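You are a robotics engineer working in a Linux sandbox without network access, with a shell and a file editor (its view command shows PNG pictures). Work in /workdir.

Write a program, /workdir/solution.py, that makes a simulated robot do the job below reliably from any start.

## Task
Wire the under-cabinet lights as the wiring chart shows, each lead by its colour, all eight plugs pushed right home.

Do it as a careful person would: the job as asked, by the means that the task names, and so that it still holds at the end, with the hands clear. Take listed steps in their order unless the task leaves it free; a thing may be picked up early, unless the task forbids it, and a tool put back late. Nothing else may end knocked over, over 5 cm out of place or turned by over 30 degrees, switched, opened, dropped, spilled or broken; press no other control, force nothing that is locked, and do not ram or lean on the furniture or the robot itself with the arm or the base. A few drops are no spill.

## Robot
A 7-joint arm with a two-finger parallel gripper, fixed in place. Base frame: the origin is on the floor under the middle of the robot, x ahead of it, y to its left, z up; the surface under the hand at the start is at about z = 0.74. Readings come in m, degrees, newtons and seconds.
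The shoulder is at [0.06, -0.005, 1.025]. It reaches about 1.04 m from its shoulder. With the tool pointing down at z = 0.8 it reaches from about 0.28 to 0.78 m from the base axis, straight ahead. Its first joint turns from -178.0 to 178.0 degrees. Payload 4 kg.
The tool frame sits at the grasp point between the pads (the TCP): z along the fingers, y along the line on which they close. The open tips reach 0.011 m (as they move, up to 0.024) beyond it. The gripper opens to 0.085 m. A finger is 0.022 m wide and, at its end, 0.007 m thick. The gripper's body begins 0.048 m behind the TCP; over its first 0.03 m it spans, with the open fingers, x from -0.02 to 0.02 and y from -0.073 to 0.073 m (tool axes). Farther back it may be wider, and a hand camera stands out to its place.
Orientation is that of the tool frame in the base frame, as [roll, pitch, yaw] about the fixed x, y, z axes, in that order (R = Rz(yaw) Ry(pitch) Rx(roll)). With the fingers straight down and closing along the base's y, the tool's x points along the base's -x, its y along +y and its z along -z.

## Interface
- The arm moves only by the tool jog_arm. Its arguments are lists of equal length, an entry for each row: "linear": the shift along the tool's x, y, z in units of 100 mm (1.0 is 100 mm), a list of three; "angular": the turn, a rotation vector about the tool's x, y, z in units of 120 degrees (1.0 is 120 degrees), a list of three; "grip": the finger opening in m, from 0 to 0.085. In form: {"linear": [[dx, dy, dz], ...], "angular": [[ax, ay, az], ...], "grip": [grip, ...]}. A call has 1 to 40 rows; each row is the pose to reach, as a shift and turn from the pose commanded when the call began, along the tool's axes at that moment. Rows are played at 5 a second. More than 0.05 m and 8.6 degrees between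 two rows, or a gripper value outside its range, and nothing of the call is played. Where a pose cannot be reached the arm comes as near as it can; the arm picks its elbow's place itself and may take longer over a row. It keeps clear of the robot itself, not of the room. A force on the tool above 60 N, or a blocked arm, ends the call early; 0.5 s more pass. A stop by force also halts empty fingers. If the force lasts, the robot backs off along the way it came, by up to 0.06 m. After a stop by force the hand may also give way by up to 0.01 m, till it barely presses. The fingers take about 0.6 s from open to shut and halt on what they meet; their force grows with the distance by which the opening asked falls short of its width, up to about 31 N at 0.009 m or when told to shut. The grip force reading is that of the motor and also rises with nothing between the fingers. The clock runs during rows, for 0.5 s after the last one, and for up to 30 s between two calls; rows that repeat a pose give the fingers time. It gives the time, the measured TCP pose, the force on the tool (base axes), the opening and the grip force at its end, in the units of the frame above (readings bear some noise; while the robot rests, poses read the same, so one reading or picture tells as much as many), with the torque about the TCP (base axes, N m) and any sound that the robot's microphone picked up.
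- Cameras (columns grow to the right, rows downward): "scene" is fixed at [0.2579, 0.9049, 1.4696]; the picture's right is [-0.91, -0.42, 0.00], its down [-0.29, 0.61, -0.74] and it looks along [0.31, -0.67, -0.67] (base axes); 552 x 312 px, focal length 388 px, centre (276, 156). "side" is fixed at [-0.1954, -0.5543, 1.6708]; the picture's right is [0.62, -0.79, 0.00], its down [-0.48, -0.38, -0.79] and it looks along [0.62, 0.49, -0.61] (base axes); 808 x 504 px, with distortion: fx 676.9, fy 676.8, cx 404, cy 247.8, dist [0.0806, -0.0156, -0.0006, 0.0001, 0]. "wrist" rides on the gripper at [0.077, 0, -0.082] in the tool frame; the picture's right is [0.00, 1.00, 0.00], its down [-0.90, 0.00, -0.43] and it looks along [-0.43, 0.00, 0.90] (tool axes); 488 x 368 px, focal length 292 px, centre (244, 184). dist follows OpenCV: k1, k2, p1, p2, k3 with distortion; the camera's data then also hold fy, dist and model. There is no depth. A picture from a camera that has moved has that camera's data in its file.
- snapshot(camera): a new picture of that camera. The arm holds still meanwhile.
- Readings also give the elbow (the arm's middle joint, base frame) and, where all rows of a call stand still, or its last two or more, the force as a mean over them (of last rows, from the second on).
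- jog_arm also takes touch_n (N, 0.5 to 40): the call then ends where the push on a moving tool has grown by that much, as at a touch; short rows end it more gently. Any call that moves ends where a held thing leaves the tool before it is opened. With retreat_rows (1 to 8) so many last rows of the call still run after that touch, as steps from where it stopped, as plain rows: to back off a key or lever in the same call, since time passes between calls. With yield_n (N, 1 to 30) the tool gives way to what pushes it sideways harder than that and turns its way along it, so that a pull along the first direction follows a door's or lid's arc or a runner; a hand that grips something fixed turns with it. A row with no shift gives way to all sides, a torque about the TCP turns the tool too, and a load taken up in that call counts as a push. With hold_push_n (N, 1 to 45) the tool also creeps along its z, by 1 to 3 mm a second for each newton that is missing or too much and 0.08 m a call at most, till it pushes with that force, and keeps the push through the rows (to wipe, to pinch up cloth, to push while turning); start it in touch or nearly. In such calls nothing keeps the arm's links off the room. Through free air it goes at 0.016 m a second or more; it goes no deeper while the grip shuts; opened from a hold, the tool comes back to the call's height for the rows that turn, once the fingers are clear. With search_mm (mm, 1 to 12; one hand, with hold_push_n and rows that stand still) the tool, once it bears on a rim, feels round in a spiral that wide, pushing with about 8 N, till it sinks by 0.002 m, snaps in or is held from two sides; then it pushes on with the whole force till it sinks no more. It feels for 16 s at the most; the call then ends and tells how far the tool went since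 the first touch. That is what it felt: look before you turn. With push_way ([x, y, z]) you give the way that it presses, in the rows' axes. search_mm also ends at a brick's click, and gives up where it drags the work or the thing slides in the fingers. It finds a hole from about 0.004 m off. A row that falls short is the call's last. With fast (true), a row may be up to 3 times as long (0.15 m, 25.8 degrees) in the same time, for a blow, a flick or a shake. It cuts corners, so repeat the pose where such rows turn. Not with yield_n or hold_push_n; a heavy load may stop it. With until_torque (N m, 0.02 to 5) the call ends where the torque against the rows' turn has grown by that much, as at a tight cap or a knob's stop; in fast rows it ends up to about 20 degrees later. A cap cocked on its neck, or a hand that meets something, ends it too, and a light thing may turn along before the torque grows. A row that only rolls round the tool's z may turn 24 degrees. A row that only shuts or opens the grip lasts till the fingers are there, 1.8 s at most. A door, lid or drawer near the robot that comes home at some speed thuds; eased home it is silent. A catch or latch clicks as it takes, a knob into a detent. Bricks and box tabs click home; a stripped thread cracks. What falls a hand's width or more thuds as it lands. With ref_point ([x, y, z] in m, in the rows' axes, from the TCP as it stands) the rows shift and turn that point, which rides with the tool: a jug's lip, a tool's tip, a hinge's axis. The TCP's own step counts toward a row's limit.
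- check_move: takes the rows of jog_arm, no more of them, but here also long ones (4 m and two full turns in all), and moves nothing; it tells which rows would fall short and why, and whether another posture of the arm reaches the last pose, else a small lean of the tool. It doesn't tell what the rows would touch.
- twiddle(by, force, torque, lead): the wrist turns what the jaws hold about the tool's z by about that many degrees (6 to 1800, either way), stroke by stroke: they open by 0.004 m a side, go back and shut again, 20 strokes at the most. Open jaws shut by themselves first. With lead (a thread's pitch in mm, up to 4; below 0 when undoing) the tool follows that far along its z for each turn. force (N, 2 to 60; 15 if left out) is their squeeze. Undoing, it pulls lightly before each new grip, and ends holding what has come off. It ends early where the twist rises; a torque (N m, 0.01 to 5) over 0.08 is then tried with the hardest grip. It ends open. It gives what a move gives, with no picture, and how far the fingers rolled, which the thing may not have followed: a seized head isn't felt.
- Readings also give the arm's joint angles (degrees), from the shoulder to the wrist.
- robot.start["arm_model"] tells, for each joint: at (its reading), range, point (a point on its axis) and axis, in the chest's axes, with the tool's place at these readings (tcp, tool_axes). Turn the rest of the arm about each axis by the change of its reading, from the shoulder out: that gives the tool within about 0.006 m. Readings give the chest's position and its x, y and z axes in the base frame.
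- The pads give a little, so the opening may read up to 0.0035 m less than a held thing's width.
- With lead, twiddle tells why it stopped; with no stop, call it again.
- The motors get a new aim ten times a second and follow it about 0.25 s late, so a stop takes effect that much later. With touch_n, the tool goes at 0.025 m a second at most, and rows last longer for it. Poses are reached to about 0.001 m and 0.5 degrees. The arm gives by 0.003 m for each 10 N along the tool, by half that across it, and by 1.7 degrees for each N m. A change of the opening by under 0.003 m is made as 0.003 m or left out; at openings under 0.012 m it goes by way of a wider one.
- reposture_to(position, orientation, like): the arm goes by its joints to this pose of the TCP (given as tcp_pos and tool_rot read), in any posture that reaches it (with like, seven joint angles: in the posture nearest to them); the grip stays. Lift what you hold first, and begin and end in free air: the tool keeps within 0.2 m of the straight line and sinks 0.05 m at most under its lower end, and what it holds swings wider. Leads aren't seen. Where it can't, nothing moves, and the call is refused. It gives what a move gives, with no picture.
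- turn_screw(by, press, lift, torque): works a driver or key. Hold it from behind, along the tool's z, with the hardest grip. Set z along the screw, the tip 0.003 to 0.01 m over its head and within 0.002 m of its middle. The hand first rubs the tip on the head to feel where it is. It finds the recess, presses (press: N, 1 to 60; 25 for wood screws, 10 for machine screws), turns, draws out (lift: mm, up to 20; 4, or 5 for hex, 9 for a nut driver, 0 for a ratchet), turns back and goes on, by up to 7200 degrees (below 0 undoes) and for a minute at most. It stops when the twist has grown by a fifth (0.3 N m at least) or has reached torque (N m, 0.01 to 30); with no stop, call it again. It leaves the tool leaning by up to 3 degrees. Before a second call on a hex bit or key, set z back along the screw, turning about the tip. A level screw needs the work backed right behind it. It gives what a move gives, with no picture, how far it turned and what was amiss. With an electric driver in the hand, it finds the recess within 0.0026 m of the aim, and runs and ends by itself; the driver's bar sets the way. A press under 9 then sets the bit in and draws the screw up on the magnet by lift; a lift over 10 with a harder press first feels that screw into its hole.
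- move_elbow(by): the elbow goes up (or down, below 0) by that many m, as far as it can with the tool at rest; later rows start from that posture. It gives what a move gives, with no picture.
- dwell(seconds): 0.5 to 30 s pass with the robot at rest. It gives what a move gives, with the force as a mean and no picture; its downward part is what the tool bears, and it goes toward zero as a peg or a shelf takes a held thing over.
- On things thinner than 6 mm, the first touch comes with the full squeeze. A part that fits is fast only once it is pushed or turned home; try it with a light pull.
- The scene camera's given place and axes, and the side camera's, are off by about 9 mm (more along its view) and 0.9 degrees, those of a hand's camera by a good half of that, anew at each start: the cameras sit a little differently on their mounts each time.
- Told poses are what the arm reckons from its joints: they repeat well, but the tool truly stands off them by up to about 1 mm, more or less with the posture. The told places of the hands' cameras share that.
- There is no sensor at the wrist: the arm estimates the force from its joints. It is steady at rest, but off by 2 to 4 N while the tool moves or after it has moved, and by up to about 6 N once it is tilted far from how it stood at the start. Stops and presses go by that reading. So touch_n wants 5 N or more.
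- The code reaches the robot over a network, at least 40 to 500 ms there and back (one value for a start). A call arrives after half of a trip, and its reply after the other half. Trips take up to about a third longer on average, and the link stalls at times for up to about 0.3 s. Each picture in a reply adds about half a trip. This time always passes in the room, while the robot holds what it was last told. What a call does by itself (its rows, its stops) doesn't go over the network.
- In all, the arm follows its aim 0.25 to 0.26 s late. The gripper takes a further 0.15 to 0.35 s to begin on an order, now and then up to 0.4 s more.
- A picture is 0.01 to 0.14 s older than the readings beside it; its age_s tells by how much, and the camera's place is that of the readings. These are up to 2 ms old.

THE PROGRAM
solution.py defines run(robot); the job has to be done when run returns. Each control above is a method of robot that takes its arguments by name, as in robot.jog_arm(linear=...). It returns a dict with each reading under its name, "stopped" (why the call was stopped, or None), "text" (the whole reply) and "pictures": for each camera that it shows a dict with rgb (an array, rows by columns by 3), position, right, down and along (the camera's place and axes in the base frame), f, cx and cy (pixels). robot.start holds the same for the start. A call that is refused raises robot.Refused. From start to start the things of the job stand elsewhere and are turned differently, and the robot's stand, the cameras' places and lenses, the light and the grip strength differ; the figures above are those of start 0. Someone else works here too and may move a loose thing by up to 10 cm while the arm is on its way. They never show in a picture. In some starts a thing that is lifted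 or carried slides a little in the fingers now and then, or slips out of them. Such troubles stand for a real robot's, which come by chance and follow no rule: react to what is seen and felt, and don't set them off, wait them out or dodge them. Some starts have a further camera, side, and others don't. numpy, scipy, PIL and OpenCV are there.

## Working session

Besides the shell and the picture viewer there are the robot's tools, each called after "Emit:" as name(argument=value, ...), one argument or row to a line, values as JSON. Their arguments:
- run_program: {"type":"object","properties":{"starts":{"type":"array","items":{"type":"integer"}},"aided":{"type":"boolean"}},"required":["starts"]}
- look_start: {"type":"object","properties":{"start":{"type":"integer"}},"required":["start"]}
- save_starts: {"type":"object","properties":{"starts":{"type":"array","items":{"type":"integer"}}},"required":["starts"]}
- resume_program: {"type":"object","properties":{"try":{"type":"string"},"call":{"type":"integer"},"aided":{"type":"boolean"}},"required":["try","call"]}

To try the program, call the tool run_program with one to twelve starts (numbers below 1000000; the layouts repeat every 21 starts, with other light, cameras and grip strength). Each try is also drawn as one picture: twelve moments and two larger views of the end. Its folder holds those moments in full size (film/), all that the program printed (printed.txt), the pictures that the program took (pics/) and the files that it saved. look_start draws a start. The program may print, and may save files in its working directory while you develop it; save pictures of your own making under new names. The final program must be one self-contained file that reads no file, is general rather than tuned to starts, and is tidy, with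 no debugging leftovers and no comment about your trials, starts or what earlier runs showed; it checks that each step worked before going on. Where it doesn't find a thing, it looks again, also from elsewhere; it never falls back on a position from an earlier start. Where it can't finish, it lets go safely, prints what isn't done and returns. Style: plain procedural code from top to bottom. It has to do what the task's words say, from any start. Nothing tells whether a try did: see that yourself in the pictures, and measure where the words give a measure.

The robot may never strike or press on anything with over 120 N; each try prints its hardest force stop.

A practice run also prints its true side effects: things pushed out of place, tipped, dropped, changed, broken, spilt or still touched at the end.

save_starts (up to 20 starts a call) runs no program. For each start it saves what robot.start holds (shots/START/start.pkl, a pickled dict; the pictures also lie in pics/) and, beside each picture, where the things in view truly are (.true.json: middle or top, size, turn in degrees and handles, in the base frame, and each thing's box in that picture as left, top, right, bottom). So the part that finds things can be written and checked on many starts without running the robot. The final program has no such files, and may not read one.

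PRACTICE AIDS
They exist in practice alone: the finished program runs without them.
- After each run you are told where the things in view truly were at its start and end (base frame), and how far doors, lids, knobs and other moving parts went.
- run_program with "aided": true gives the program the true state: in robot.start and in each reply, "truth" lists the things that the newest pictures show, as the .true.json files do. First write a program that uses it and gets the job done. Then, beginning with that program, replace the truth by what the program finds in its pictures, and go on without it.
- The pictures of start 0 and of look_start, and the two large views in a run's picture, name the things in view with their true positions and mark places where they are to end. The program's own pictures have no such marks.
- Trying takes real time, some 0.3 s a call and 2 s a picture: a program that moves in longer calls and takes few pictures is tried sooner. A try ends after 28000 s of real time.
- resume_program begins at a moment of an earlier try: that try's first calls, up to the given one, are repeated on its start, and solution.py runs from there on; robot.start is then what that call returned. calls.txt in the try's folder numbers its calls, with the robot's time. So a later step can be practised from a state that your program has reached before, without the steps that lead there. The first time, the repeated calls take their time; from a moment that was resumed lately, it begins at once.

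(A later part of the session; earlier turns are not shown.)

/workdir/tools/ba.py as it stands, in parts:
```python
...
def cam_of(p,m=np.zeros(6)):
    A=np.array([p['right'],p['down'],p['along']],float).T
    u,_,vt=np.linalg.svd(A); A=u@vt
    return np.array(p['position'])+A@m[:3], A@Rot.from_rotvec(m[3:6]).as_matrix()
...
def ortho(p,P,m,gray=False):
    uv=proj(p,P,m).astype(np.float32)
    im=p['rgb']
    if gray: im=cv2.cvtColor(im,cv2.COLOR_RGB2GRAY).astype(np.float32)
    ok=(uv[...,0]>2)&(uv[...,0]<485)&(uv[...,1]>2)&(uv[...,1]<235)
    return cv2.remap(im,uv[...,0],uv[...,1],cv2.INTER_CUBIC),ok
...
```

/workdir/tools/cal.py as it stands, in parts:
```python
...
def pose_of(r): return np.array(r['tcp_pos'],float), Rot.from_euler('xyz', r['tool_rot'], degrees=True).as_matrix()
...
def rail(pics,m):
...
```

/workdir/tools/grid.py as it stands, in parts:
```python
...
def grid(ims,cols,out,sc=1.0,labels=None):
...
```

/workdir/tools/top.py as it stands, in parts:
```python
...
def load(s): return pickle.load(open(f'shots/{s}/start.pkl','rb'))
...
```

```bash
cd /workdir && ls . exp tools runs && cat exp/base.py
```

```text
.:
exp
pics
runs
shots
solution.py
start0
tools
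v

exp:
base.py
e1.py
e2.py
e3.py
e4.py
e5.py
m0b.npy
m1.npy

runs:
003_start1
004_start1
005_start1
006_start1
007_start1
008_start0
008_start1
008_start10
008_start13
008_start15
008_start17
008_start18
008_start20
008_start3
008_start7
008_start8

tools:
ba.py
ba2.py
ba3.py
cal.py
grid.py
sheet.py
stat.py
t.py
top.py
import numpy as np, cv2, pickle
from scipy.spatial.transform import Rotation as Rot
class S: pass
def pose_of(r):
    return np.array(r['tcp_pos'],float), Rot.from_euler('xyz', r['tool_rot'], degrees=True).as_matrix()
def orient(yaw=0., pitch=0.):
    return Rot.from_euler('z',yaw,degrees=True).as_matrix()@Rot.from_euler('y',-pitch,degrees=True).as_matrix()@np.diag([-1.,1,-1])
def init(robot):
    S.robot=robot; S.p,S.R=pose_of(robot.start); S.g=0.085; S.last=robot.start; S.log=[]
def rows(path):
    return dict(linear=[(S.R.T@(p-S.p)/0.1).tolist() for p,R,g in path],
      angular=[(Rot.from_matrix(S.R.T@R).as_rotvec(degrees=True)/120).tolist() for p,R,g in path],grip=[float(g) for p,R,g in path])
R0=np.diag([1.,-1,-1])
def split(R,near):
    ax=np.cross([0,0,-1.],R[:,2]); n=np.linalg.norm(ax)
    tilt=ax/max(n,1e-9)*np.arctan2(n,-R[2,2])
    x=Rot.from_rotvec(-tilt).apply(R[:,0]); psi=np.arctan2(x[1],x[0])
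    return tilt,near+(psi-near+np.pi)%(2*np.pi)-np.pi
def join(tilt,psi): return (Rot.from_rotvec(tilt)*Rot.from_rotvec([0,0,psi])).as_matrix()@R0
def azim(p,R):
    w=p-0.31*R[:,2]; return np.arctan2(w[1],w[0]-0.06)
def move(p=None,R=None,g=None,step=0.04,astep=7.5,hold=0,verbose=False,quiet=False,**kw):
    p=S.p if p is None else np.array(p,float); g=S.g if g is None else g
    t0,s0=split(S.R,azim(S.p,S.R)+np.radians(S.last['joint angles'][6]))
    t1,s1=(t0,s0) if R is None else split(R,azim(p,R))
    R=join(t1,s1)
    n=int(max(1,np.ceil(np.linalg.norm(p-S.p)/step),np.ceil(np.degrees(np.hypot(s1-s0,np.linalg.norm(t1-t0)))/astep)))
    path=[(S.p+(p-S.p)*k/n,join(t0+(t1-t0)*k/n,s0+(s1-s0)*k/n),g) for k in range(1,n+1)]+[(p,R,g)]*hold
    while path:
        part,path=path[:20],path[20:]
        r=S.robot.jog_arm(**rows(part),**kw); S.last=r
        S.p,S.R,S.g=part[-1]
        pm,Rm=pose_of(r)
        if not quiet: print('move',np.round(S.p,4),'err',np.round((pm-S.p)*1000,1),np.round(Rot.from_matrix(Rm@S.R.T).as_rotvec(degrees=True),1),'F',r['force'],'open',r['opening'],r['grip_force'],'J',np.round(r['joint angles']).astype(int),'t',r['clock'])
        if verbose: print(r['text'])
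        else:
            for l in r['text'].split('\n'):
                if l.split(':')[0] not in ('clock','tcp_pos','tool_rot','force','moment','opening','grip_force','joint angles','elbow','chest position','chest axes','mean force',"joints allow a turn about the tool's z of"): print('   >>',l)
        if r['stopped'] or np.linalg.norm(pm-S.p)>0.012:
            S.p,S.R=pm,Rm; break
    return r
def snap(cam='wrist',tag=''):
    r=S.robot.snapshot(camera=cam); S.log.append((tag,r)); return r
def save():
    pickle.dump(S.log,open('log.pkl','wb'))
Z=np.array([0,0,1.])
def along(az,th,roll=0):
    d=np.array([np.cos(np.radians(az)),np.sin(np.radians(az)),0]); t=np.radians(th)
    z=d*np.sin(t)-Z*np.cos(t); x=d*np.cos(t)+Z*np.sin(t)
    return Rot.from_rotvec(d*np.radians(roll)).as_matrix()@np.array([x,np.cross(z,x),z]).T
def shot(cam='wrist'):
    r=S.robot.snapshot(camera=cam); S.log.append((S.last,r)); return r
```

```bash
cd /workdir && cat tools/ba.py tools/cal.py tools/grid.py exp/e5.py exp/e3.py tools/stat.py
```

```text
import pickle,cv2,numpy as np,sys
from scipy.spatial.transform import Rotation as Rot
from scipy.optimize import least_squares
def cam_of(p,m=np.zeros(6)):
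    A=np.array([p['right'],p['down'],p['along']],float).T
    u,_,vt=np.linalg.svd(A); A=u@vt
    return np.array(p['position'])+A@m[:3], A@Rot.from_rotvec(m[3:6]).as_matrix()
def proj(p,P,m):
    c,A=cam_of(p,m); d=(P-c)@A
    return np.stack([d[...,0]/d[...,2]*p['f']+p['cx']-.5,d[...,1]/d[...,2]*p['f']+p['cy']-.5],-1)
def rays(p,uv,m):
    c,A=cam_of(p,m); d=np.stack([(uv[...,0]+.5-p['cx'])/p['f'],(uv[...,1]+.5-p['cy'])/p['f'],np.ones(uv.shape[:-1])],-1)@A.T
    return c,d/np.linalg.norm(d,axis=-1,keepdims=True)
def ortho(p,P,m,gray=False):
    uv=proj(p,P,m).astype(np.float32)
    im=p['rgb']
    if gray: im=cv2.cvtColor(im,cv2.COLOR_RGB2GRAY).astype(np.float32)
    ok=(uv[...,0]>2)&(uv[...,0]<485)&(uv[...,1]>2)&(uv[...,1]<235)
    return cv2.remap(im,uv[...,0],uv[...,1],cv2.INTER_CUBIC),ok
def calibrate(pics,m,z,box,search=20,res=0.0006):
    xs=np.arange(box[0],box[1],res); ys=np.arange(box[2],box[3],res)
    P=np.stack(np.broadcast_arrays(xs[:,None],ys[None,:],z),-1)
    O=[ortho(p,P,m,True) for p in pics]
    H=14; pairs=[]
    for i,(a,oa) in enumerate(O):
        mk=cv2.erode(oa.astype(np.uint8),np.ones((2*H+1,2*H+1),np.uint8),borderValue=0)
        pts=cv2.goodFeaturesToTrack(a,60,0.05,10,mask=mk,blockSize=11)
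        if pts is None: continue
        for u,v in pts[:,0].astype(int):
            T=a[v-H:v+H+1,u-H:u+H+1]
            for j,(b,ob) in enumerate(O):
                if j==i or v-H-search<0 or u-H-search<0 or v+H+search+1>b.shape[0] or u+H+search+1>b.shape[1]: continue
                if not ob[v-H:v+H+1,u-H:u+H+1].all(): continue
                s=cv2.matchTemplate(b[v-H-search:v+H+search+1,u-H-search:u+H+search+1],T,cv2.TM_CCOEFF_NORMED)
                _,mx,_,(a0,b0)=cv2.minMaxLoc(s)
                if mx<0.93 or not(0<a0<2*search and 0<b0<2*search): continue
                du=(s[b0,a0-1]-s[b0,a0+1])/(2*(s[b0,a0-1]+s[b0,a0+1]-2*mx)); dv=(s[b0-1,a0]-s[b0+1,a0])/(2*(s[b0-1,a0]+s[b0+1,a0]-2*mx))
                Q=P[v,u]+res*np.array([b0+dv-search,a0+du-search,0])
                pairs.append((i,j,proj(pics[i],P[v,u],m),proj(pics[j],Q,m)))
    I=np.array([p[0] for p in pairs]);J=np.array([p[1] for p in pairs]);U=np.array([p[2] for p in pairs]);V=np.array([p[3] for p in pairs])
    def hit(K,W,m,z):
        o=np.zeros((len(K),3))
        for k in set(K):
            c,d=rays(pics[k],W[K==k],m); o[K==k]=c+d*((z-c[2])/d[:,2:])
        return o
    def f(x): return ((hit(I,U,x[:6],x[6])-hit(J,V,x[:6],x[6]))[:,:2]*1000).ravel()
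    def g(x): return np.r_[f(x),x[:3]/0.004,x[3:6]/0.007]
    r=least_squares(g,np.r_[m,z],loss='cauchy',f_scale=0.5,x_scale=0.001)
    e=np.linalg.norm(f(r.x).reshape(-1,2),axis=1)
    print(len(pairs),'mm',np.round(r.x[:3]*1000,2),'deg',np.round(np.degrees(r.x[3:6]),2),'z',round(r.x[6],4),'res',np.round(np.percentile(e,[25,50,75,90]),2))
    return r.x[:6],r.x[6]
if __name__=='__main__':
    L=pickle.load(open('runs/004_start1/log.pkl','rb'))
    pics=[r['pictures']['wrist'] for t,r in L][:18]
    m=np.zeros(6); z=0.785
    for it in range(3): m,z=calibrate(pics,m,z,(0.46,0.56,-0.2,0.7),20 if it==0 else 8)
    np.save('exp/m1.npy',m)
    res=0.0004
    ims=[]
    for k,y0 in ((11,0.45),(13,0.15),(15,-0.17)):
        xs=np.arange(0.56,0.47,-res); ys=np.arange(y0+0.25,y0,-res)
        P=np.stack(np.broadcast_arrays(xs[:,None],ys[None,:],z),-1)
        ims.append(ortho(pics[k],P,m)[0])
    cv2.imwrite('v/a.png',np.vstack(ims)[:,:,::-1])
import sys; sys.path.insert(0,'tools')
from ba import *
from scipy import ndimage as ndi
np.set_printoptions(linewidth=200,precision=2,suppress=True)
X,Y,Z=np.eye(3)
def pose_of(r): return np.array(r['tcp_pos'],float), Rot.from_euler('xyz', r['tool_rot'], degrees=True).as_matrix()
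def tip(g): return 0.011-0.044+np.sqrt(0.0575**2-(0.037-(0.085-g)/2)**2)
def toolcam(L):
    cs=[];As=[]
    for t,r in L:
        p=r['pictures']['wrist']; q,R=pose_of(t); c,A=cam_of(p); cs.append(R.T@(c-q)); As.append(R.T@A)
    A=np.mean(As,0); p=dict(p,position=np.mean(cs,0),right=A[:,0],down=A[:,1],along=A[:,2]); return p
def finger_pts(g):
    t=tip(g); s=np.linspace(0.2,0.8,6)[:,None]; out=[]
    for k in (-1,1):
        A,B,C,D=np.array([[.011,k*(g/2+.007),t],[.011,k*g/2,t],[-.011,k*g/2,t],[-.011,k*g/2,t-.03]])
        out+= [A+(B-A)*s,B+(C-B)*s,C+(D-C)*s]
    return np.vstack(out)
def sil(L):
    im=np.max([r['pictures']['wrist']['rgb'][...,0].astype(np.float32)-r['pictures']['wrist']['rgb'][...,2]*0.6 for t,r in L],0)
    big=cv2.resize(cv2.GaussianBlur(im,(0,0),0.6),None,fx=3,fy=3,interpolation=cv2.INTER_CUBIC)
    lo=np.percentile(im[300:],15); hi=np.median(im[200:300])
    m=ndi.binary_fill_holes(np.pad(big<(lo+hi)/2,((0,1),(0,0)),constant_values=True))[:-1]
    return (ndi.distance_transform_edt(~m)-ndi.distance_transform_edt(m))/3
def fres(tc,D,P,m):
    uv=(proj(tc,P,m)+0.5)*3-0.5
    return ndi.map_coordinates(D,uv.T[::-1],order=1,mode='nearest')
def disc(p,m,P,u,v,kind,R=0.008):
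    res=0.0004; n=int(R/res); g=np.arange(-n-13,n+14)*res
    G=P+g[:,None,None]*v+g[None,:,None]*u
    uv=proj(p,G,m).astype(np.float32); c=proj(p,P,m)
    if not(10<c[0]<478 and 10<c[1]<(330 if abs(c[0]-244)<80 else 225)): return None
    a=cv2.remap(cv2.cvtColor(p['rgb'],cv2.COLOR_RGB2GRAY).astype(np.float32),uv[...,0],uv[...,1],cv2.INTER_CUBIC)
    t=np.arange(-13,14)*res; r=np.hypot(t[:,None],t[None,:])
    T={'d':-1.0*(r<0.0035),'r':1.0*(abs(r-0.0037)<0.0005),'s':1.0*(r<0.0035)}[kind].astype(np.float32)
    s=cv2.matchTemplate(a,cv2.GaussianBlur(T,(0,0),1.3),cv2.TM_CCOEFF_NORMED)
    _,mx,_,(i,j)=cv2.minMaxLoc(s)
    if mx<(0.55 if kind=='r' else 0.75): return None
    return proj(p,P+(i-n)*res*u+(j-n)*res*v,m)
def rail(pics,m):
    xs=np.arange(0.4,0.7,0.001); ys=np.arange(-0.4,0.8,0.001)
    P=np.stack(np.broadcast_arrays(xs[:,None],ys[None,:],0.748),-1); G=0
    for p in pics:
        im,ok=ortho(p,P,m); im=cv2.GaussianBlur(im.astype(np.float32),(0,0),1.5)+2
        w=p['rgb'][(p['rgb'][...,2]<0.8*p['rgb'][...,1])&(p['rgb'][...,1]>50)]; im=im/np.median(w,0)*[1.23,1,0.7]
        G=G|(ok&(im[...,1]>1.15*im[...,0])&(im[...,2]<1.15*im[...,1]))
    G=ndi.binary_opening(G,np.ones((4,12))); cols=np.where(G.any(0))[0]
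    return np.median(xs[len(xs)-1-G[::-1,cols].argmax(0)]),ys[cols[0]],ys[cols[-1]]
if __name__=='__main__':
  for s in (0,1,3,7,8,10,13,15,17,18,20):
    L=pickle.load(open(f'runs/008_start{s}/log.pkl','rb')); pics=[r['pictures']['wrist'] for t,r in L]
    tc=toolcam(L); D=sil(L[:3]+L[10:13]); FP=finger_pts(L[0][0]['opening'])
    prior=lambda m: np.r_[m[:3]/0.004,m[3:6]/0.006]*0.3
    r=least_squares(lambda m:np.r_[fres(tc,D,FP,m),prior(m)],np.zeros(6),x_scale=0.001,diff_step=None); mf=r.x; m=np.zeros(6)
    xb,y0,y1=rail(pics[:3],m); yc=(y0+y1)/2
    P=np.array([[xb-0.062,yc+y/1000,0.776] for y in (355,225,78,26,-26,-78,-227,-357)]+[[xb-0.0075,yc+y/1000,0.756] for y in (400,130,-130,-400)])
    for it in range(3):
      obs=[]
      for k,p in enumerate(pics[:12]):
        for i in range(12):
            if i<8 and (p['position'][0]>0.44 or abs(p['position'][1]-P[i,1])>0.13): continue
            uv=disc(p,m,P[i],Y,Z if i<8 else X,'s' if i>=8 else 'r' if i==1 else 'd',(0.018 if i<8 else 0.012) if it==0 else 0.006)
            if uv is not None: obs.append((k,i,uv))
      def f(x):
        Q=x[6:].reshape(-1,3); return np.concatenate([proj(pics[k],Q[i],x[:6])-uv for k,i,uv in obs]+[prior(x),(Q-P).ravel()*5,(Q[:,2]-np.r_[[.776]*8,[.756]*4])*2000,(Q[:8,0]-Q[:8,0].mean())*1000,(Q[8:,0]-Q[8:,0].mean())*1000])
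      r=least_squares(f,np.r_[m,P.ravel()],loss='soft_l1',x_scale=0.001); m=r.x[:6];P=Q=r.x[6:].reshape(-1,3)
    e=np.linalg.norm(f(r.x)[:2*len(obs)].reshape(-1,2),axis=1)
    print(s,m[:3]*1000,np.degrees(m[3:]),'fres',fres(tc,D,FP,m).reshape(6,6).mean(1),'x',np.median(Q[:8,0]).round(4),(np.median(Q[8:,0])-np.median(Q[:8,0])).round(4),'e',np.percentile(e,[50,90,100]))
    print('    y',Q[2:6,1].mean().round(3),round(yc,3),(Q[:,1]-Q[2:6,1].mean())*1000,np.bincount([o[1] for o in obs]))
    np.save(f'exp/m{s}b.npy',m)
import cv2,numpy as np,sys,glob
def grid(ims,cols,out,sc=1.0,labels=None):
    ims=[cv2.resize(i,None,fx=sc,fy=sc,interpolation=cv2.INTER_CUBIC if sc>1 else cv2.INTER_AREA) for i in ims]
    h=max(i.shape[0] for i in ims); w=max(i.shape[1] for i in ims)
    rows=(len(ims)+cols-1)//cols
    o=np.zeros((h*rows,w*cols,3),np.uint8)
    for k,i in enumerate(ims):
        o[k//cols*h:k//cols*h+i.shape[0],k%cols*w:k%cols*w+i.shape[1]]=i
        cv2.putText(o,str(labels[k] if labels else k),(k%cols*w+4,k//cols*h+18),0,0.6,(0,255,255),2)
    cv2.imwrite(out,o)
if __name__=='__main__':
    cols=int(sys.argv[1]); sc=float(sys.argv[2]); fs=sys.argv[3:]
    grid([cv2.imread(f) for f in fs],cols,'/workdir/v/a.png',sc,[f.split('/')[-1][:-4] for f in fs])
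def camat(c,R): return np.array(c)-R@np.array([0.077,0,-0.082])
def view(c,R):
    move(camat(c,R),R); shot()
def run(robot):
    init(robot)
    move([0.48,0.15,1.02],along(0,10))
    for y in (0.5,0.2,-0.1): view([0.6,y,1.1],along(0,25))
    view([0.5,0.13,1.0],along(90,10))
    for y in (-0.15,0.0,0.15,0.3,0.45,0.6):
        psi=min(180,np.degrees(np.arctan2(y,0.27))+160)
        view([0.36,y,0.94],along(psi,-20))
    view([0.38,0.3,0.95],along(90,0))
    view([0.5,0.3,1.0],along(0,10))
    move([0.39,0.2,0.80],along(0,0)); shot()
    move(g=0.025,hold=3); shot()
    move([0.39,0.2,0.772])
    move([0.39,0.2,0.755],touch_n=5,step=0.002); shot()
    move([0.39,0.2,0.85])
    for t,r in S.log: r['pictures']['wrist']['rgb']=np.array(r['pictures']['wrist']['rgb'])
    save()
def run(robot):
    init(robot)
    th=25
    c=np.array([0.580,0.008,0.7475]); az=-101
    d=np.array([np.cos(np.radians(az)),np.sin(np.radians(az)),0])
    move([0.5,0.1,1.0],along(0,0)); move(c+[0,0,0.15],along(az,th),g=0.03); shot()
    t=np.radians(th)
    h=0.0235*np.cos(t)+0.011*np.sin(t)+0.0015-0.0075
    a=0.015-0.004-(0.0235*np.sin(t)+0.011*np.cos(t))
    move(c+d*a+Z*(h+0.03)); shot()
    move(c+d*a+Z*h,step=0.01); shot()
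    move(g=0.0,hold=2); shot()
    move(c+d*a+Z*(h+0.1)); shot(); shot('side')
    sock=np.array([0.470,0.2234,0.776]); X=np.array([1.,0,0])
    home=sock-X*0.015+X*a+Z*h
    move(home-X*0.04+Z*0.1,along(0,th)); shot(); shot('side')
    move(home-X*0.04); shot(); shot('side')
    move(home-X*0.015); shot()
    for k in range(-12,8):
        move(home+X*k*0.001,quiet=True); r=robot.dwell(seconds=0.5); print(k,r['mean force'],r['moment'],round((r['tcp_pos'][0]-home[0])*1000,1),np.round((np.array(r['tcp_pos'])-home)[1:]*1000,1))
        if r['mean force'][0]<-30: break
    shot()
    move(home); move(g=0.03,hold=2); shot()
    move(home+Z*0.08); shot(); shot('side'); shot('scene')
    save()
import sys; sys.path.insert(0,'tools')
from ba import *
import json
np.set_printoptions(linewidth=200,precision=2,suppress=True)
def truth(s):
    th={}
    for c in ['scene','side','wrist']:
        for t in json.load(open(f'shots/{s%21}/pics/000_{c}.true.json'))['things']:
            if 'plug' in t['name']: th[(t['name'].split()[0],tuple(t['centre']))]=t
    return sorted(th)
for s in (0,1,3,7,8,10,13,15,17,18,20):
    L=pickle.load(open(f'runs/008_start{s}/log.pkl','rb'))
    out={}
    for k in range(3):
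        p=L[k][1]['pictures']['wrist']; im=cv2.GaussianBlur(p['rgb'].astype(np.float32),(0,0),0.8)+2
        F=np.stack([np.log(im[...,0]/im[...,1]),np.log(im[...,2]/im[...,1]),np.log(im[...,1])],-1)
        w=(F[...,0]>0.05)&(F[...,1]<-0.2)&(F[...,2]>4)
        med=np.median(F[w],0); out['wood']=med; out['sd']=F[w].std(0)
        g=(F[...,0]-med[0]<-0.45)&(F[...,1]-med[1]<0.6)&(F[...,2]-med[2]<-0.7); out['grn']=np.median(F[g],0)-med
        for n,c in truth(s):
            uv=proj(p,np.array(c)+[0,0,0.005],np.zeros(6))
            if 10<uv[0]<478 and 10<uv[1]<230:
                u,v=uv.round().astype(int); R=F[v-7:v+8,u-7:u+8].reshape(-1,3)-med
                d=np.abs(R).sum(1); out[n[:3]]=np.median(R[d>np.percentile(d,70)],0)
    print(s,' '.join(f"{k}{out[k]}" for k in ('wood','sd','grn','red','blu','whi','bla') if k in out))
```

```bash
cd /workdir && cat > tools/show.py <<'E'
import sys,pickle; sys.path.insert(0,'tools')
from grid import *
L=pickle.load(open(sys.argv[1],'rb')); idx=[int(i) for i in sys.argv[4:]] or range(len(L))
grid([list(L[i][1]['pictures'].values())[0]['rgb'][:,:,::-1].copy() for i in idx],int(sys.argv[2]),'v/a.png',float(sys.argv[3]),list(idx))
E
python tools/show.py runs/008_start0/log.pkl 4 0.9 0 1 2 3 4 5 6 7 8 9 10 11
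```

```text
(no output)
```

View /workdir/v/a.png

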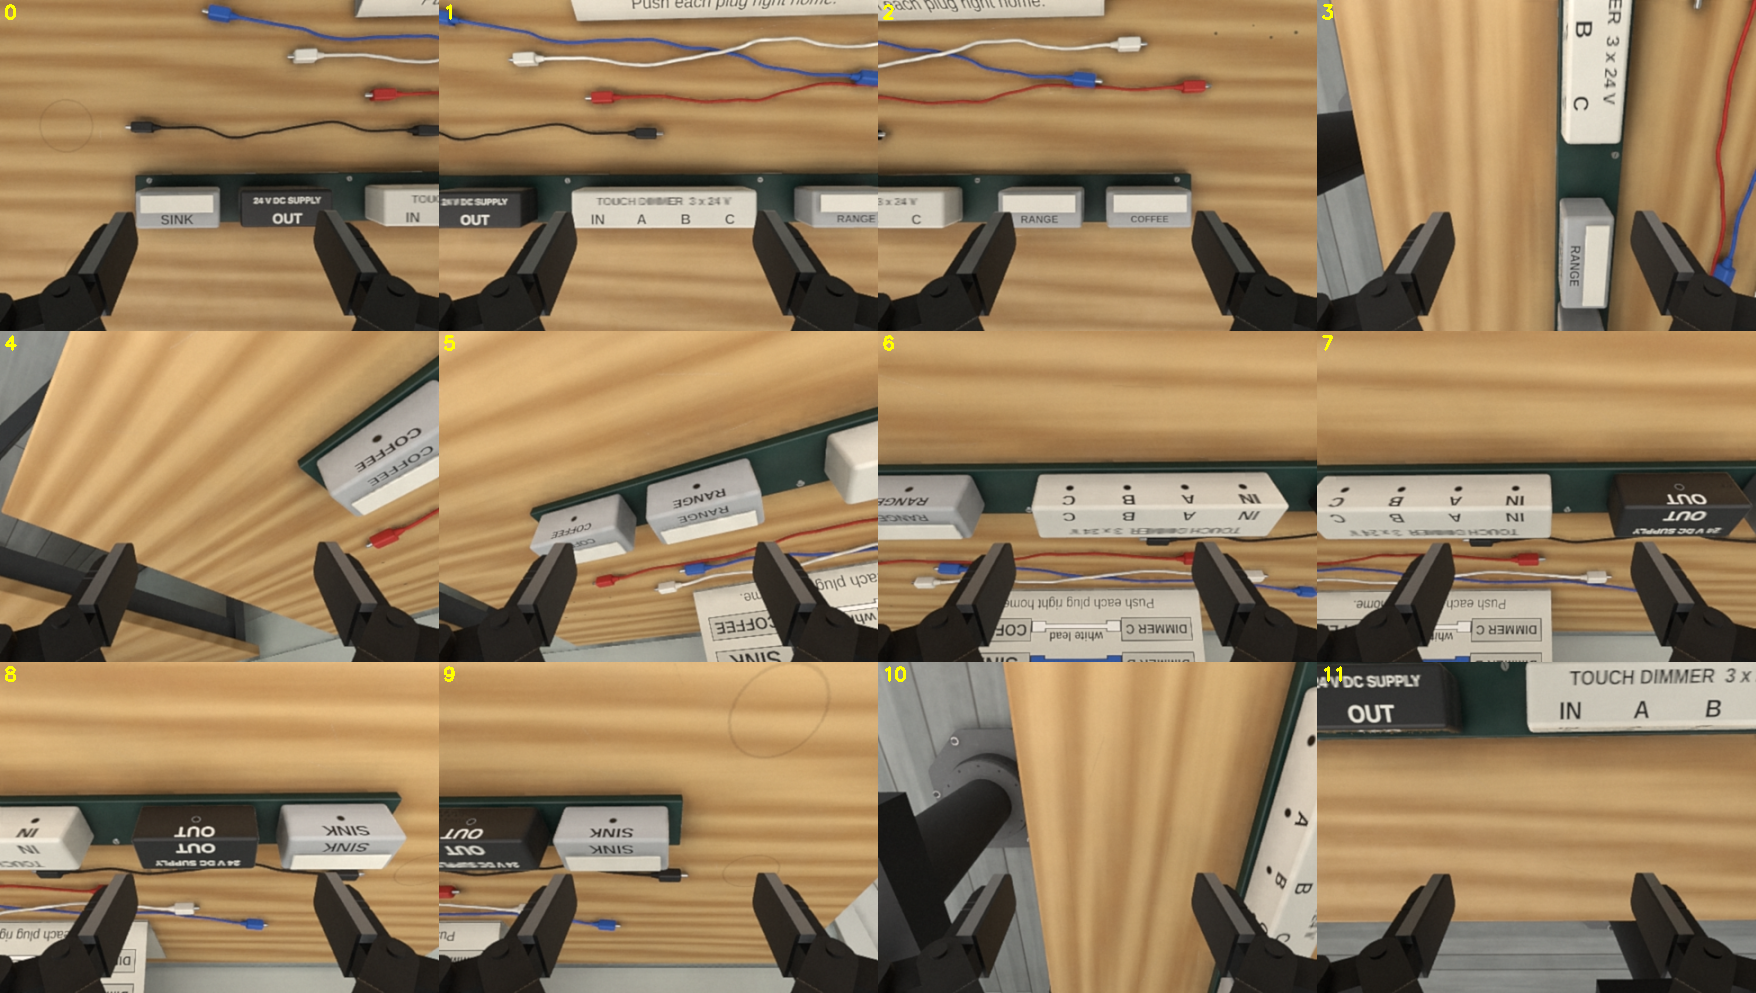

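```bash
cd /workdir && cat > tools/t.py <<'E'
import sys; sys.path.insert(0,'tools')
from cal import *
from grid import grid
ims=[]
for s in (0,1,3):
    L=pickle.load(open(f'runs/008_start{s}/log.pkl','rb')); pics=[r['pictures']['wrist'] for t,r in L]
    print({k:v for k,v in pics[0].items() if k!='rgb'})
    xs=np.arange(0.4,0.7,0.001); ys=np.arange(-0.4,0.8,0.001)
    P=np.stack(np.broadcast_arrays(xs[:,None],ys[None,:],0.748),-1); G=0; O=np.zeros(P.shape,np.uint8)
    for p in pics[:3]:
        im,ok=ortho(p,P,np.zeros(6)); O[ok]=im[ok]; im=cv2.GaussianBlur(im.astype(np.float32),(0,0),1.5)+2
        w=p['rgb'][(p['rgb'][...,2]<0.8*p['rgb'][...,1])&(p['rgb'][...,1]>50)]; im=im/np.median(w,0)*[1.23,1,0.7]
        G=G|(ok&(im[...,1]>1.15*im[...,0])&(im[...,2]<1.15*im[...,1]))
    O[G>0]=[255,0,255]; ims.append(O[::-1,::-1,::-1].copy())
    print(rail(pics[:3],np.zeros(6)))
grid(ims,1,'v/a.png')
E
python tools/t.py
```

```text
{'position': array([0.6, 0.5, 1.1]), 'right': array([-0., -1.,  0.]), 'down': array([-1.  ,  0.  ,  0.01]), 'along': array([-0.01, -0.  , -1.  ]), 'f': 291.7, 'cx': 244.0, 'cy': 184.0, 'age_s': 0.089}
(np.float64(0.5820000000000002), np.float64(-0.22299999999999986), np.float64(0.5880000000000009))
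{'position': array([0.6, 0.5, 1.1]), 'right': array([-0., -1., -0.]), 'down': array([-1.  ,  0.  ,  0.01]), 'along': array([-0.01,  0.  , -1.  ]), 'f': 291.7, 'cx': 244.0, 'cy': 184.0, 'age_s': 0.097}
numpy/_core/fromnumeric.py:3860: RuntimeWarning: Mean of empty slice.
  return _methods._mean(a, axis=axis, dtype=dtype,
numpy/_core/_methods.py:144: RuntimeWarning: invalid value encountered in scalar divide
  ret = ret.dtype.type(ret / rcount)
Traceback (most recent call last):
  File "/workdir/tools/t.py", line 15, in <module>
    print(rail(pics[:3],np.zeros(6)))
          ~~~~^^^^^^^^^^^^^^^^^^^^^^
  File "/workdir/tools/cal.py", line 48, in rail
    return np.median(xs[len(xs)-1-G[::-1,cols].argmax(0)]),ys[cols[0]],ys[cols[-1]]
                                                              ~~~~^^^
IndexError: index 0 is out of bounds for axis 0 with size 0
```

View /workdir/v/a.png

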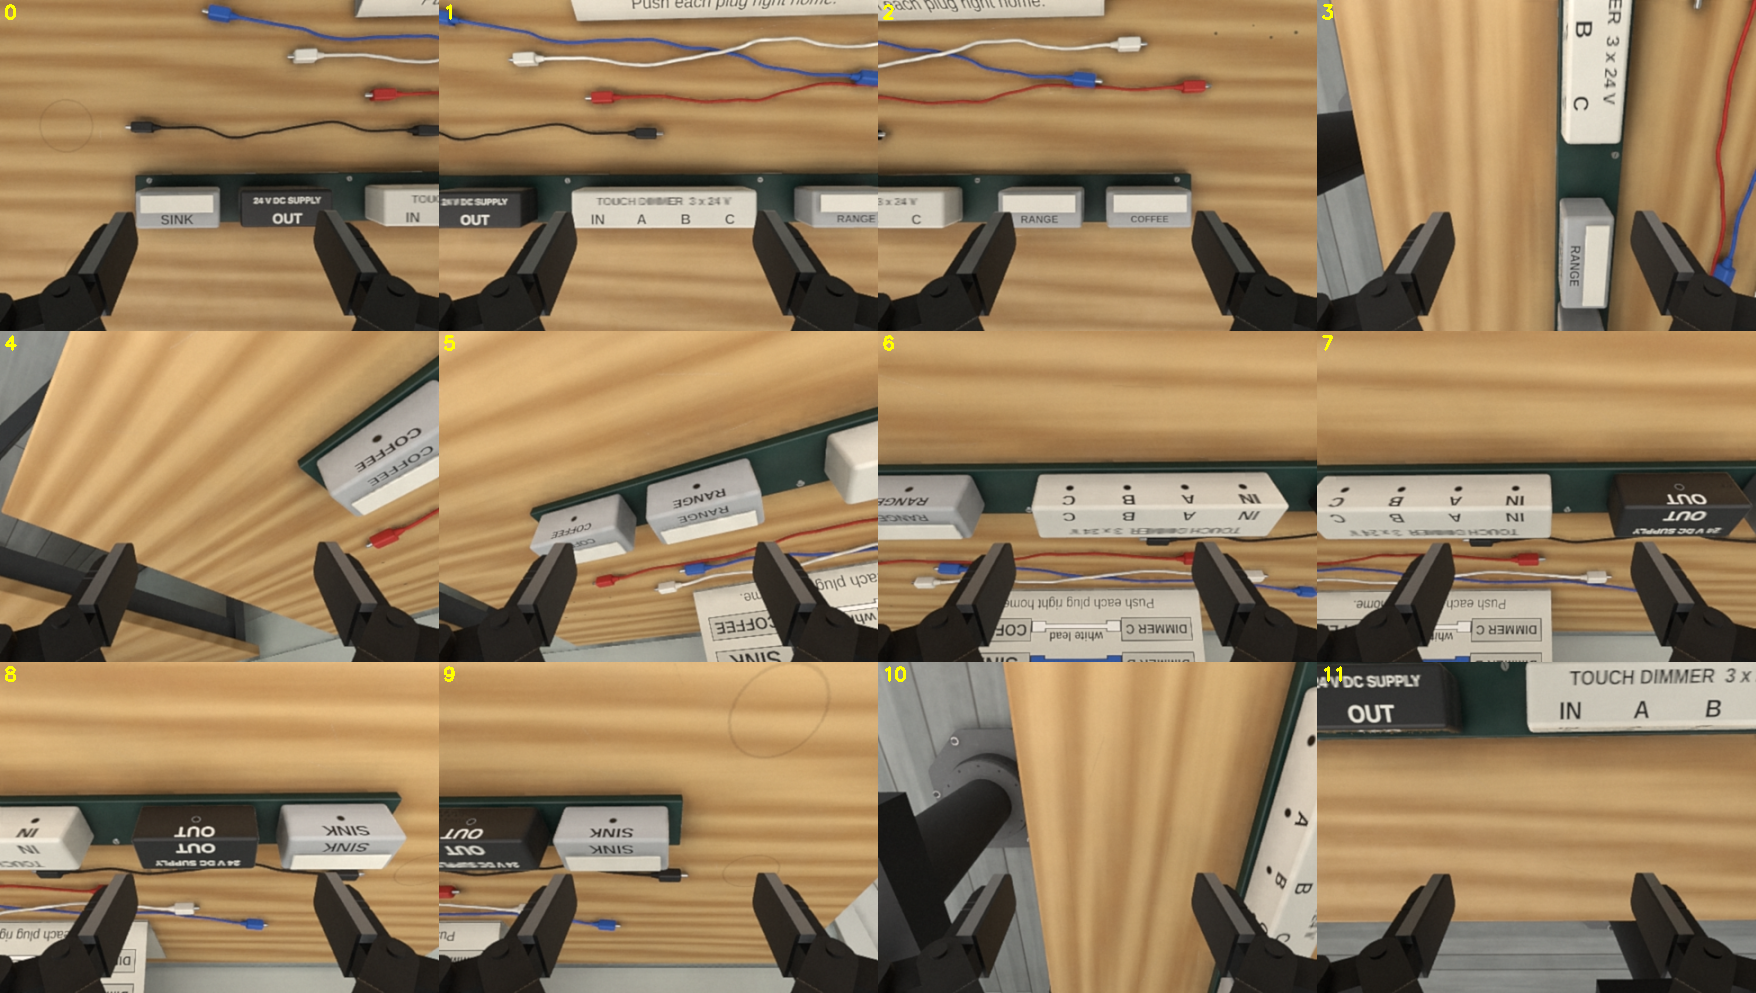

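```bash
cd /workdir && cat > tools/t.py <<'E'
import sys,pickle; sys.path.insert(0,'tools')
from cal import *
np.set_printoptions(precision=3)
for s in range(0,40,1):
    st=pickle.load(open(f'shots/{s}/start.pkl','rb')); p=st['pictures']['wrist']; q,R=pose_of(st); c,A=cam_of(p)
    print(s,p['rgb'].shape[:2],p['f'],p['cx'],p['cy'],'dist' in p,R.T@(c-q),R.T@A[:,2],st['chest position'],q,np.round(st['joint angles'][6]),list(st['pictures']))
print(st.keys()); print(st['arm_model'])
E
python tools/t.py | cut -c1-220 | awk 'NR<=24 || NR>40'
```

```text
0 (368, 488) 291.7 244.0 184.0 False [ 0.077  0.    -0.082] [-0.43   0.     0.903] [0.0001, 0.0, 1.0248] [ 0.44  -0.135  1.107] -153.0 ['scene', 'wrist', 'side']
1 (368, 488) 291.7 244.0 184.0 False [ 0.077 -0.    -0.082] [-0.431  0.001  0.903] [0.0001, -0.0, 1.0247] [0.274 0.324 1.083] 124.0 ['scene', 'wrist', 'side']
2 (368, 488) 291.7 244.0 184.0 False [ 0.077  0.    -0.082] [-0.43   0.001  0.903] [-0.0, -0.0001, 1.0248] [ 0.538 -0.078  1.036] -154.0 ['scene', 'wrist', 'side']
3 (368, 488) 291.7 244.0 184.0 False [ 0.077 -0.    -0.082] [-0.43  -0.     0.903] [-0.0, 0.0001, 1.0249] [0.456 0.061 1.075] 151.0 ['scene', 'wrist', 'side']
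4 (368, 488) 291.7 244.0 184.0 False [ 0.077  0.    -0.082] [-0.43   0.     0.903] [-0.0001, 0.0, 1.0248] [0.467 0.117 1.067] 142.0 ['scene', 'wrist', 'side']
5 (368, 488) 291.7 244.0 184.0 False [ 0.076  0.    -0.079] [-0.432 -0.001  0.902] [0.0001, -0.0002, 1.0248] [ 0.493 -0.226  1.046] -138.0 ['scene', 'wrist', 'side']
6 (368, 488) 291.7 244.0 184.0 False [ 0.077 -0.    -0.082] [-0.431 -0.     0.902] [-0.0001, -0.0002, 1.0246] [0.396 0.233 1.112] 142.0 ['scene', 'wrist', 'side']
7 (368, 488) 291.7 244.0 184.0 False [ 0.077  0.    -0.082] [-0.429  0.     0.903] [0.0001, 0.0001, 1.0247] [0.54  0.059 1.013] 147.0 ['scene', 'wrist', 'side']
8 (368, 488) 291.7 244.0 184.0 False [ 0.077  0.    -0.082] [-0.43   0.     0.903] [0.0, -0.0001, 1.0249] [0.189 0.419 1.085] 108.0 ['scene', 'wrist', 'side']
9 (368, 488) 291.7 244.0 184.0 False [ 0.077  0.    -0.082] [-0.431  0.001  0.903] [-0.0001, 0.0001, 1.0249] [0.396 0.184 1.039] 142.0 ['scene', 'wrist', 'side']
10 (368, 488) 291.7 244.0 184.0 False [ 0.077  0.    -0.082] [-0.43  -0.     0.903] [0.0001, -0.0, 1.0248] [0.428 0.218 1.093] 143.0 ['scene', 'wrist', 'side']
11 (368, 488) 291.7 244.0 184.0 False [ 0.077 -0.    -0.082] [-0.43   0.001  0.903] [-0.0, -0.0, 1.0248] [0.21  0.394 1.078] 111.0 ['scene', 'wrist', 'side']
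12 (368, 488) 291.7 244.0 184.0 False [ 0.077  0.    -0.082] [-0.43  -0.001  0.903] [0.0, 0.0001, 1.0248] [ 0.533 -0.105  1.01 ] -153.0 ['scene', 'wrist', 'side']
13 (368, 488) 291.7 244.0 184.0 False [ 0.077  0.    -0.082] [-0.431  0.001  0.902] [-0.0003, 0.0001, 1.0248] [ 0.521 -0.174  1.027] -143.0 ['scene', 'wrist', 'side']
14 (368, 488) 291.7 244.0 184.0 False [ 0.077  0.    -0.082] [-0.431 -0.001  0.902] [-0.0, -0.0, 1.0247] [0.283 0.312 1.11 ] 125.0 ['scene', 'wrist', 'side']
15 (368, 488) 291.7 244.0 184.0 False [ 0.077  0.    -0.082] [-0.431 -0.001  0.902] [-0.0001, 0.0001, 1.0247] [0.343 0.306 1.11 ] 134.0 ['scene', 'wrist', 'side']
16 (368, 488) 291.7 244.0 184.0 False [ 0.077  0.    -0.082] [-0.43  -0.     0.903] [-0.0001, 0.0, 1.0247] [0.426 0.147 1.079] 143.0 ['scene', 'wrist', 'side']
17 (368, 488) 291.7 244.0 184.0 False [ 0.076 -0.    -0.082] [-0.43  -0.     0.903] [0.0, 0.0, 1.0246] [0.465 0.282 1.012] 140.0 ['scene', 'wrist', 'side']
18 (368, 488) 291.7 244.0 184.0 False [ 0.076 -0.    -0.081] [-0.43  -0.001  0.903] [-0.0, -0.0001, 1.0249] [0.281 0.374 1.082] 121.0 ['scene', 'wrist', 'side']
19 (368, 488) 291.7 244.0 184.0 False [ 0.077  0.    -0.082] [-0.431  0.     0.903] [-0.0001, 0.0, 1.0249] [0.253 0.278 1.114] 125.0 ['scene', 'wrist', 'side']
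20 (368, 488) 291.7 244.0 184.0 False [ 0.077  0.    -0.082] [-0.43   0.     0.903] [0.0001, 0.0001, 1.0249] [ 0.463 -0.161  1.046] -142.0 ['scene', 'wrist', 'side']
21 (368, 488) 291.7 244.0 184.0 False [ 0.077  0.    -0.082] [-0.431 -0.     0.902] [0.0001, 0.0001, 1.0247] [0.46  0.022 1.019] 132.0 ['scene', 'wrist', 'side']
22 (368, 488) 291.7 244.0 184.0 False [ 0.076  0.    -0.082] [-0.429  0.     0.903] [0.0, 0.0001, 1.0249] [0.274 0.335 1.064] 123.0 ['scene', 'wrist', 'side']
23 (368, 488) 291.7 244.0 184.0 False [ 0.077 -0.    -0.082] [-0.431 -0.001  0.902] [-0.0, 0.0001, 1.0248] [ 0.519 -0.123  1.042] -149.0 ['scene', 'wrist', 'side']
dict_keys(['stopped', 'text', 'clock', 'tcp_pos', 'tool_rot', 'force', 'moment', 'opening', 'grip_force', 'joint angles', 'elbow', 'chest position', 'chest axes', 'pictures', 'arm_model'])
{'at': [35.97, 14.85, -7.94, 93.03, 2.14, 72.27, 135.69], 'range': [[-175.0, 175.0], [-126.0, 126.0], [-175.0, 175.0], [2.0, 145.0], [-175.0, 175.0], [-117.0, 117.0], [-175.0, 175.0]], 'point': [[0.06, 0.0, -0.1284], [0.
```

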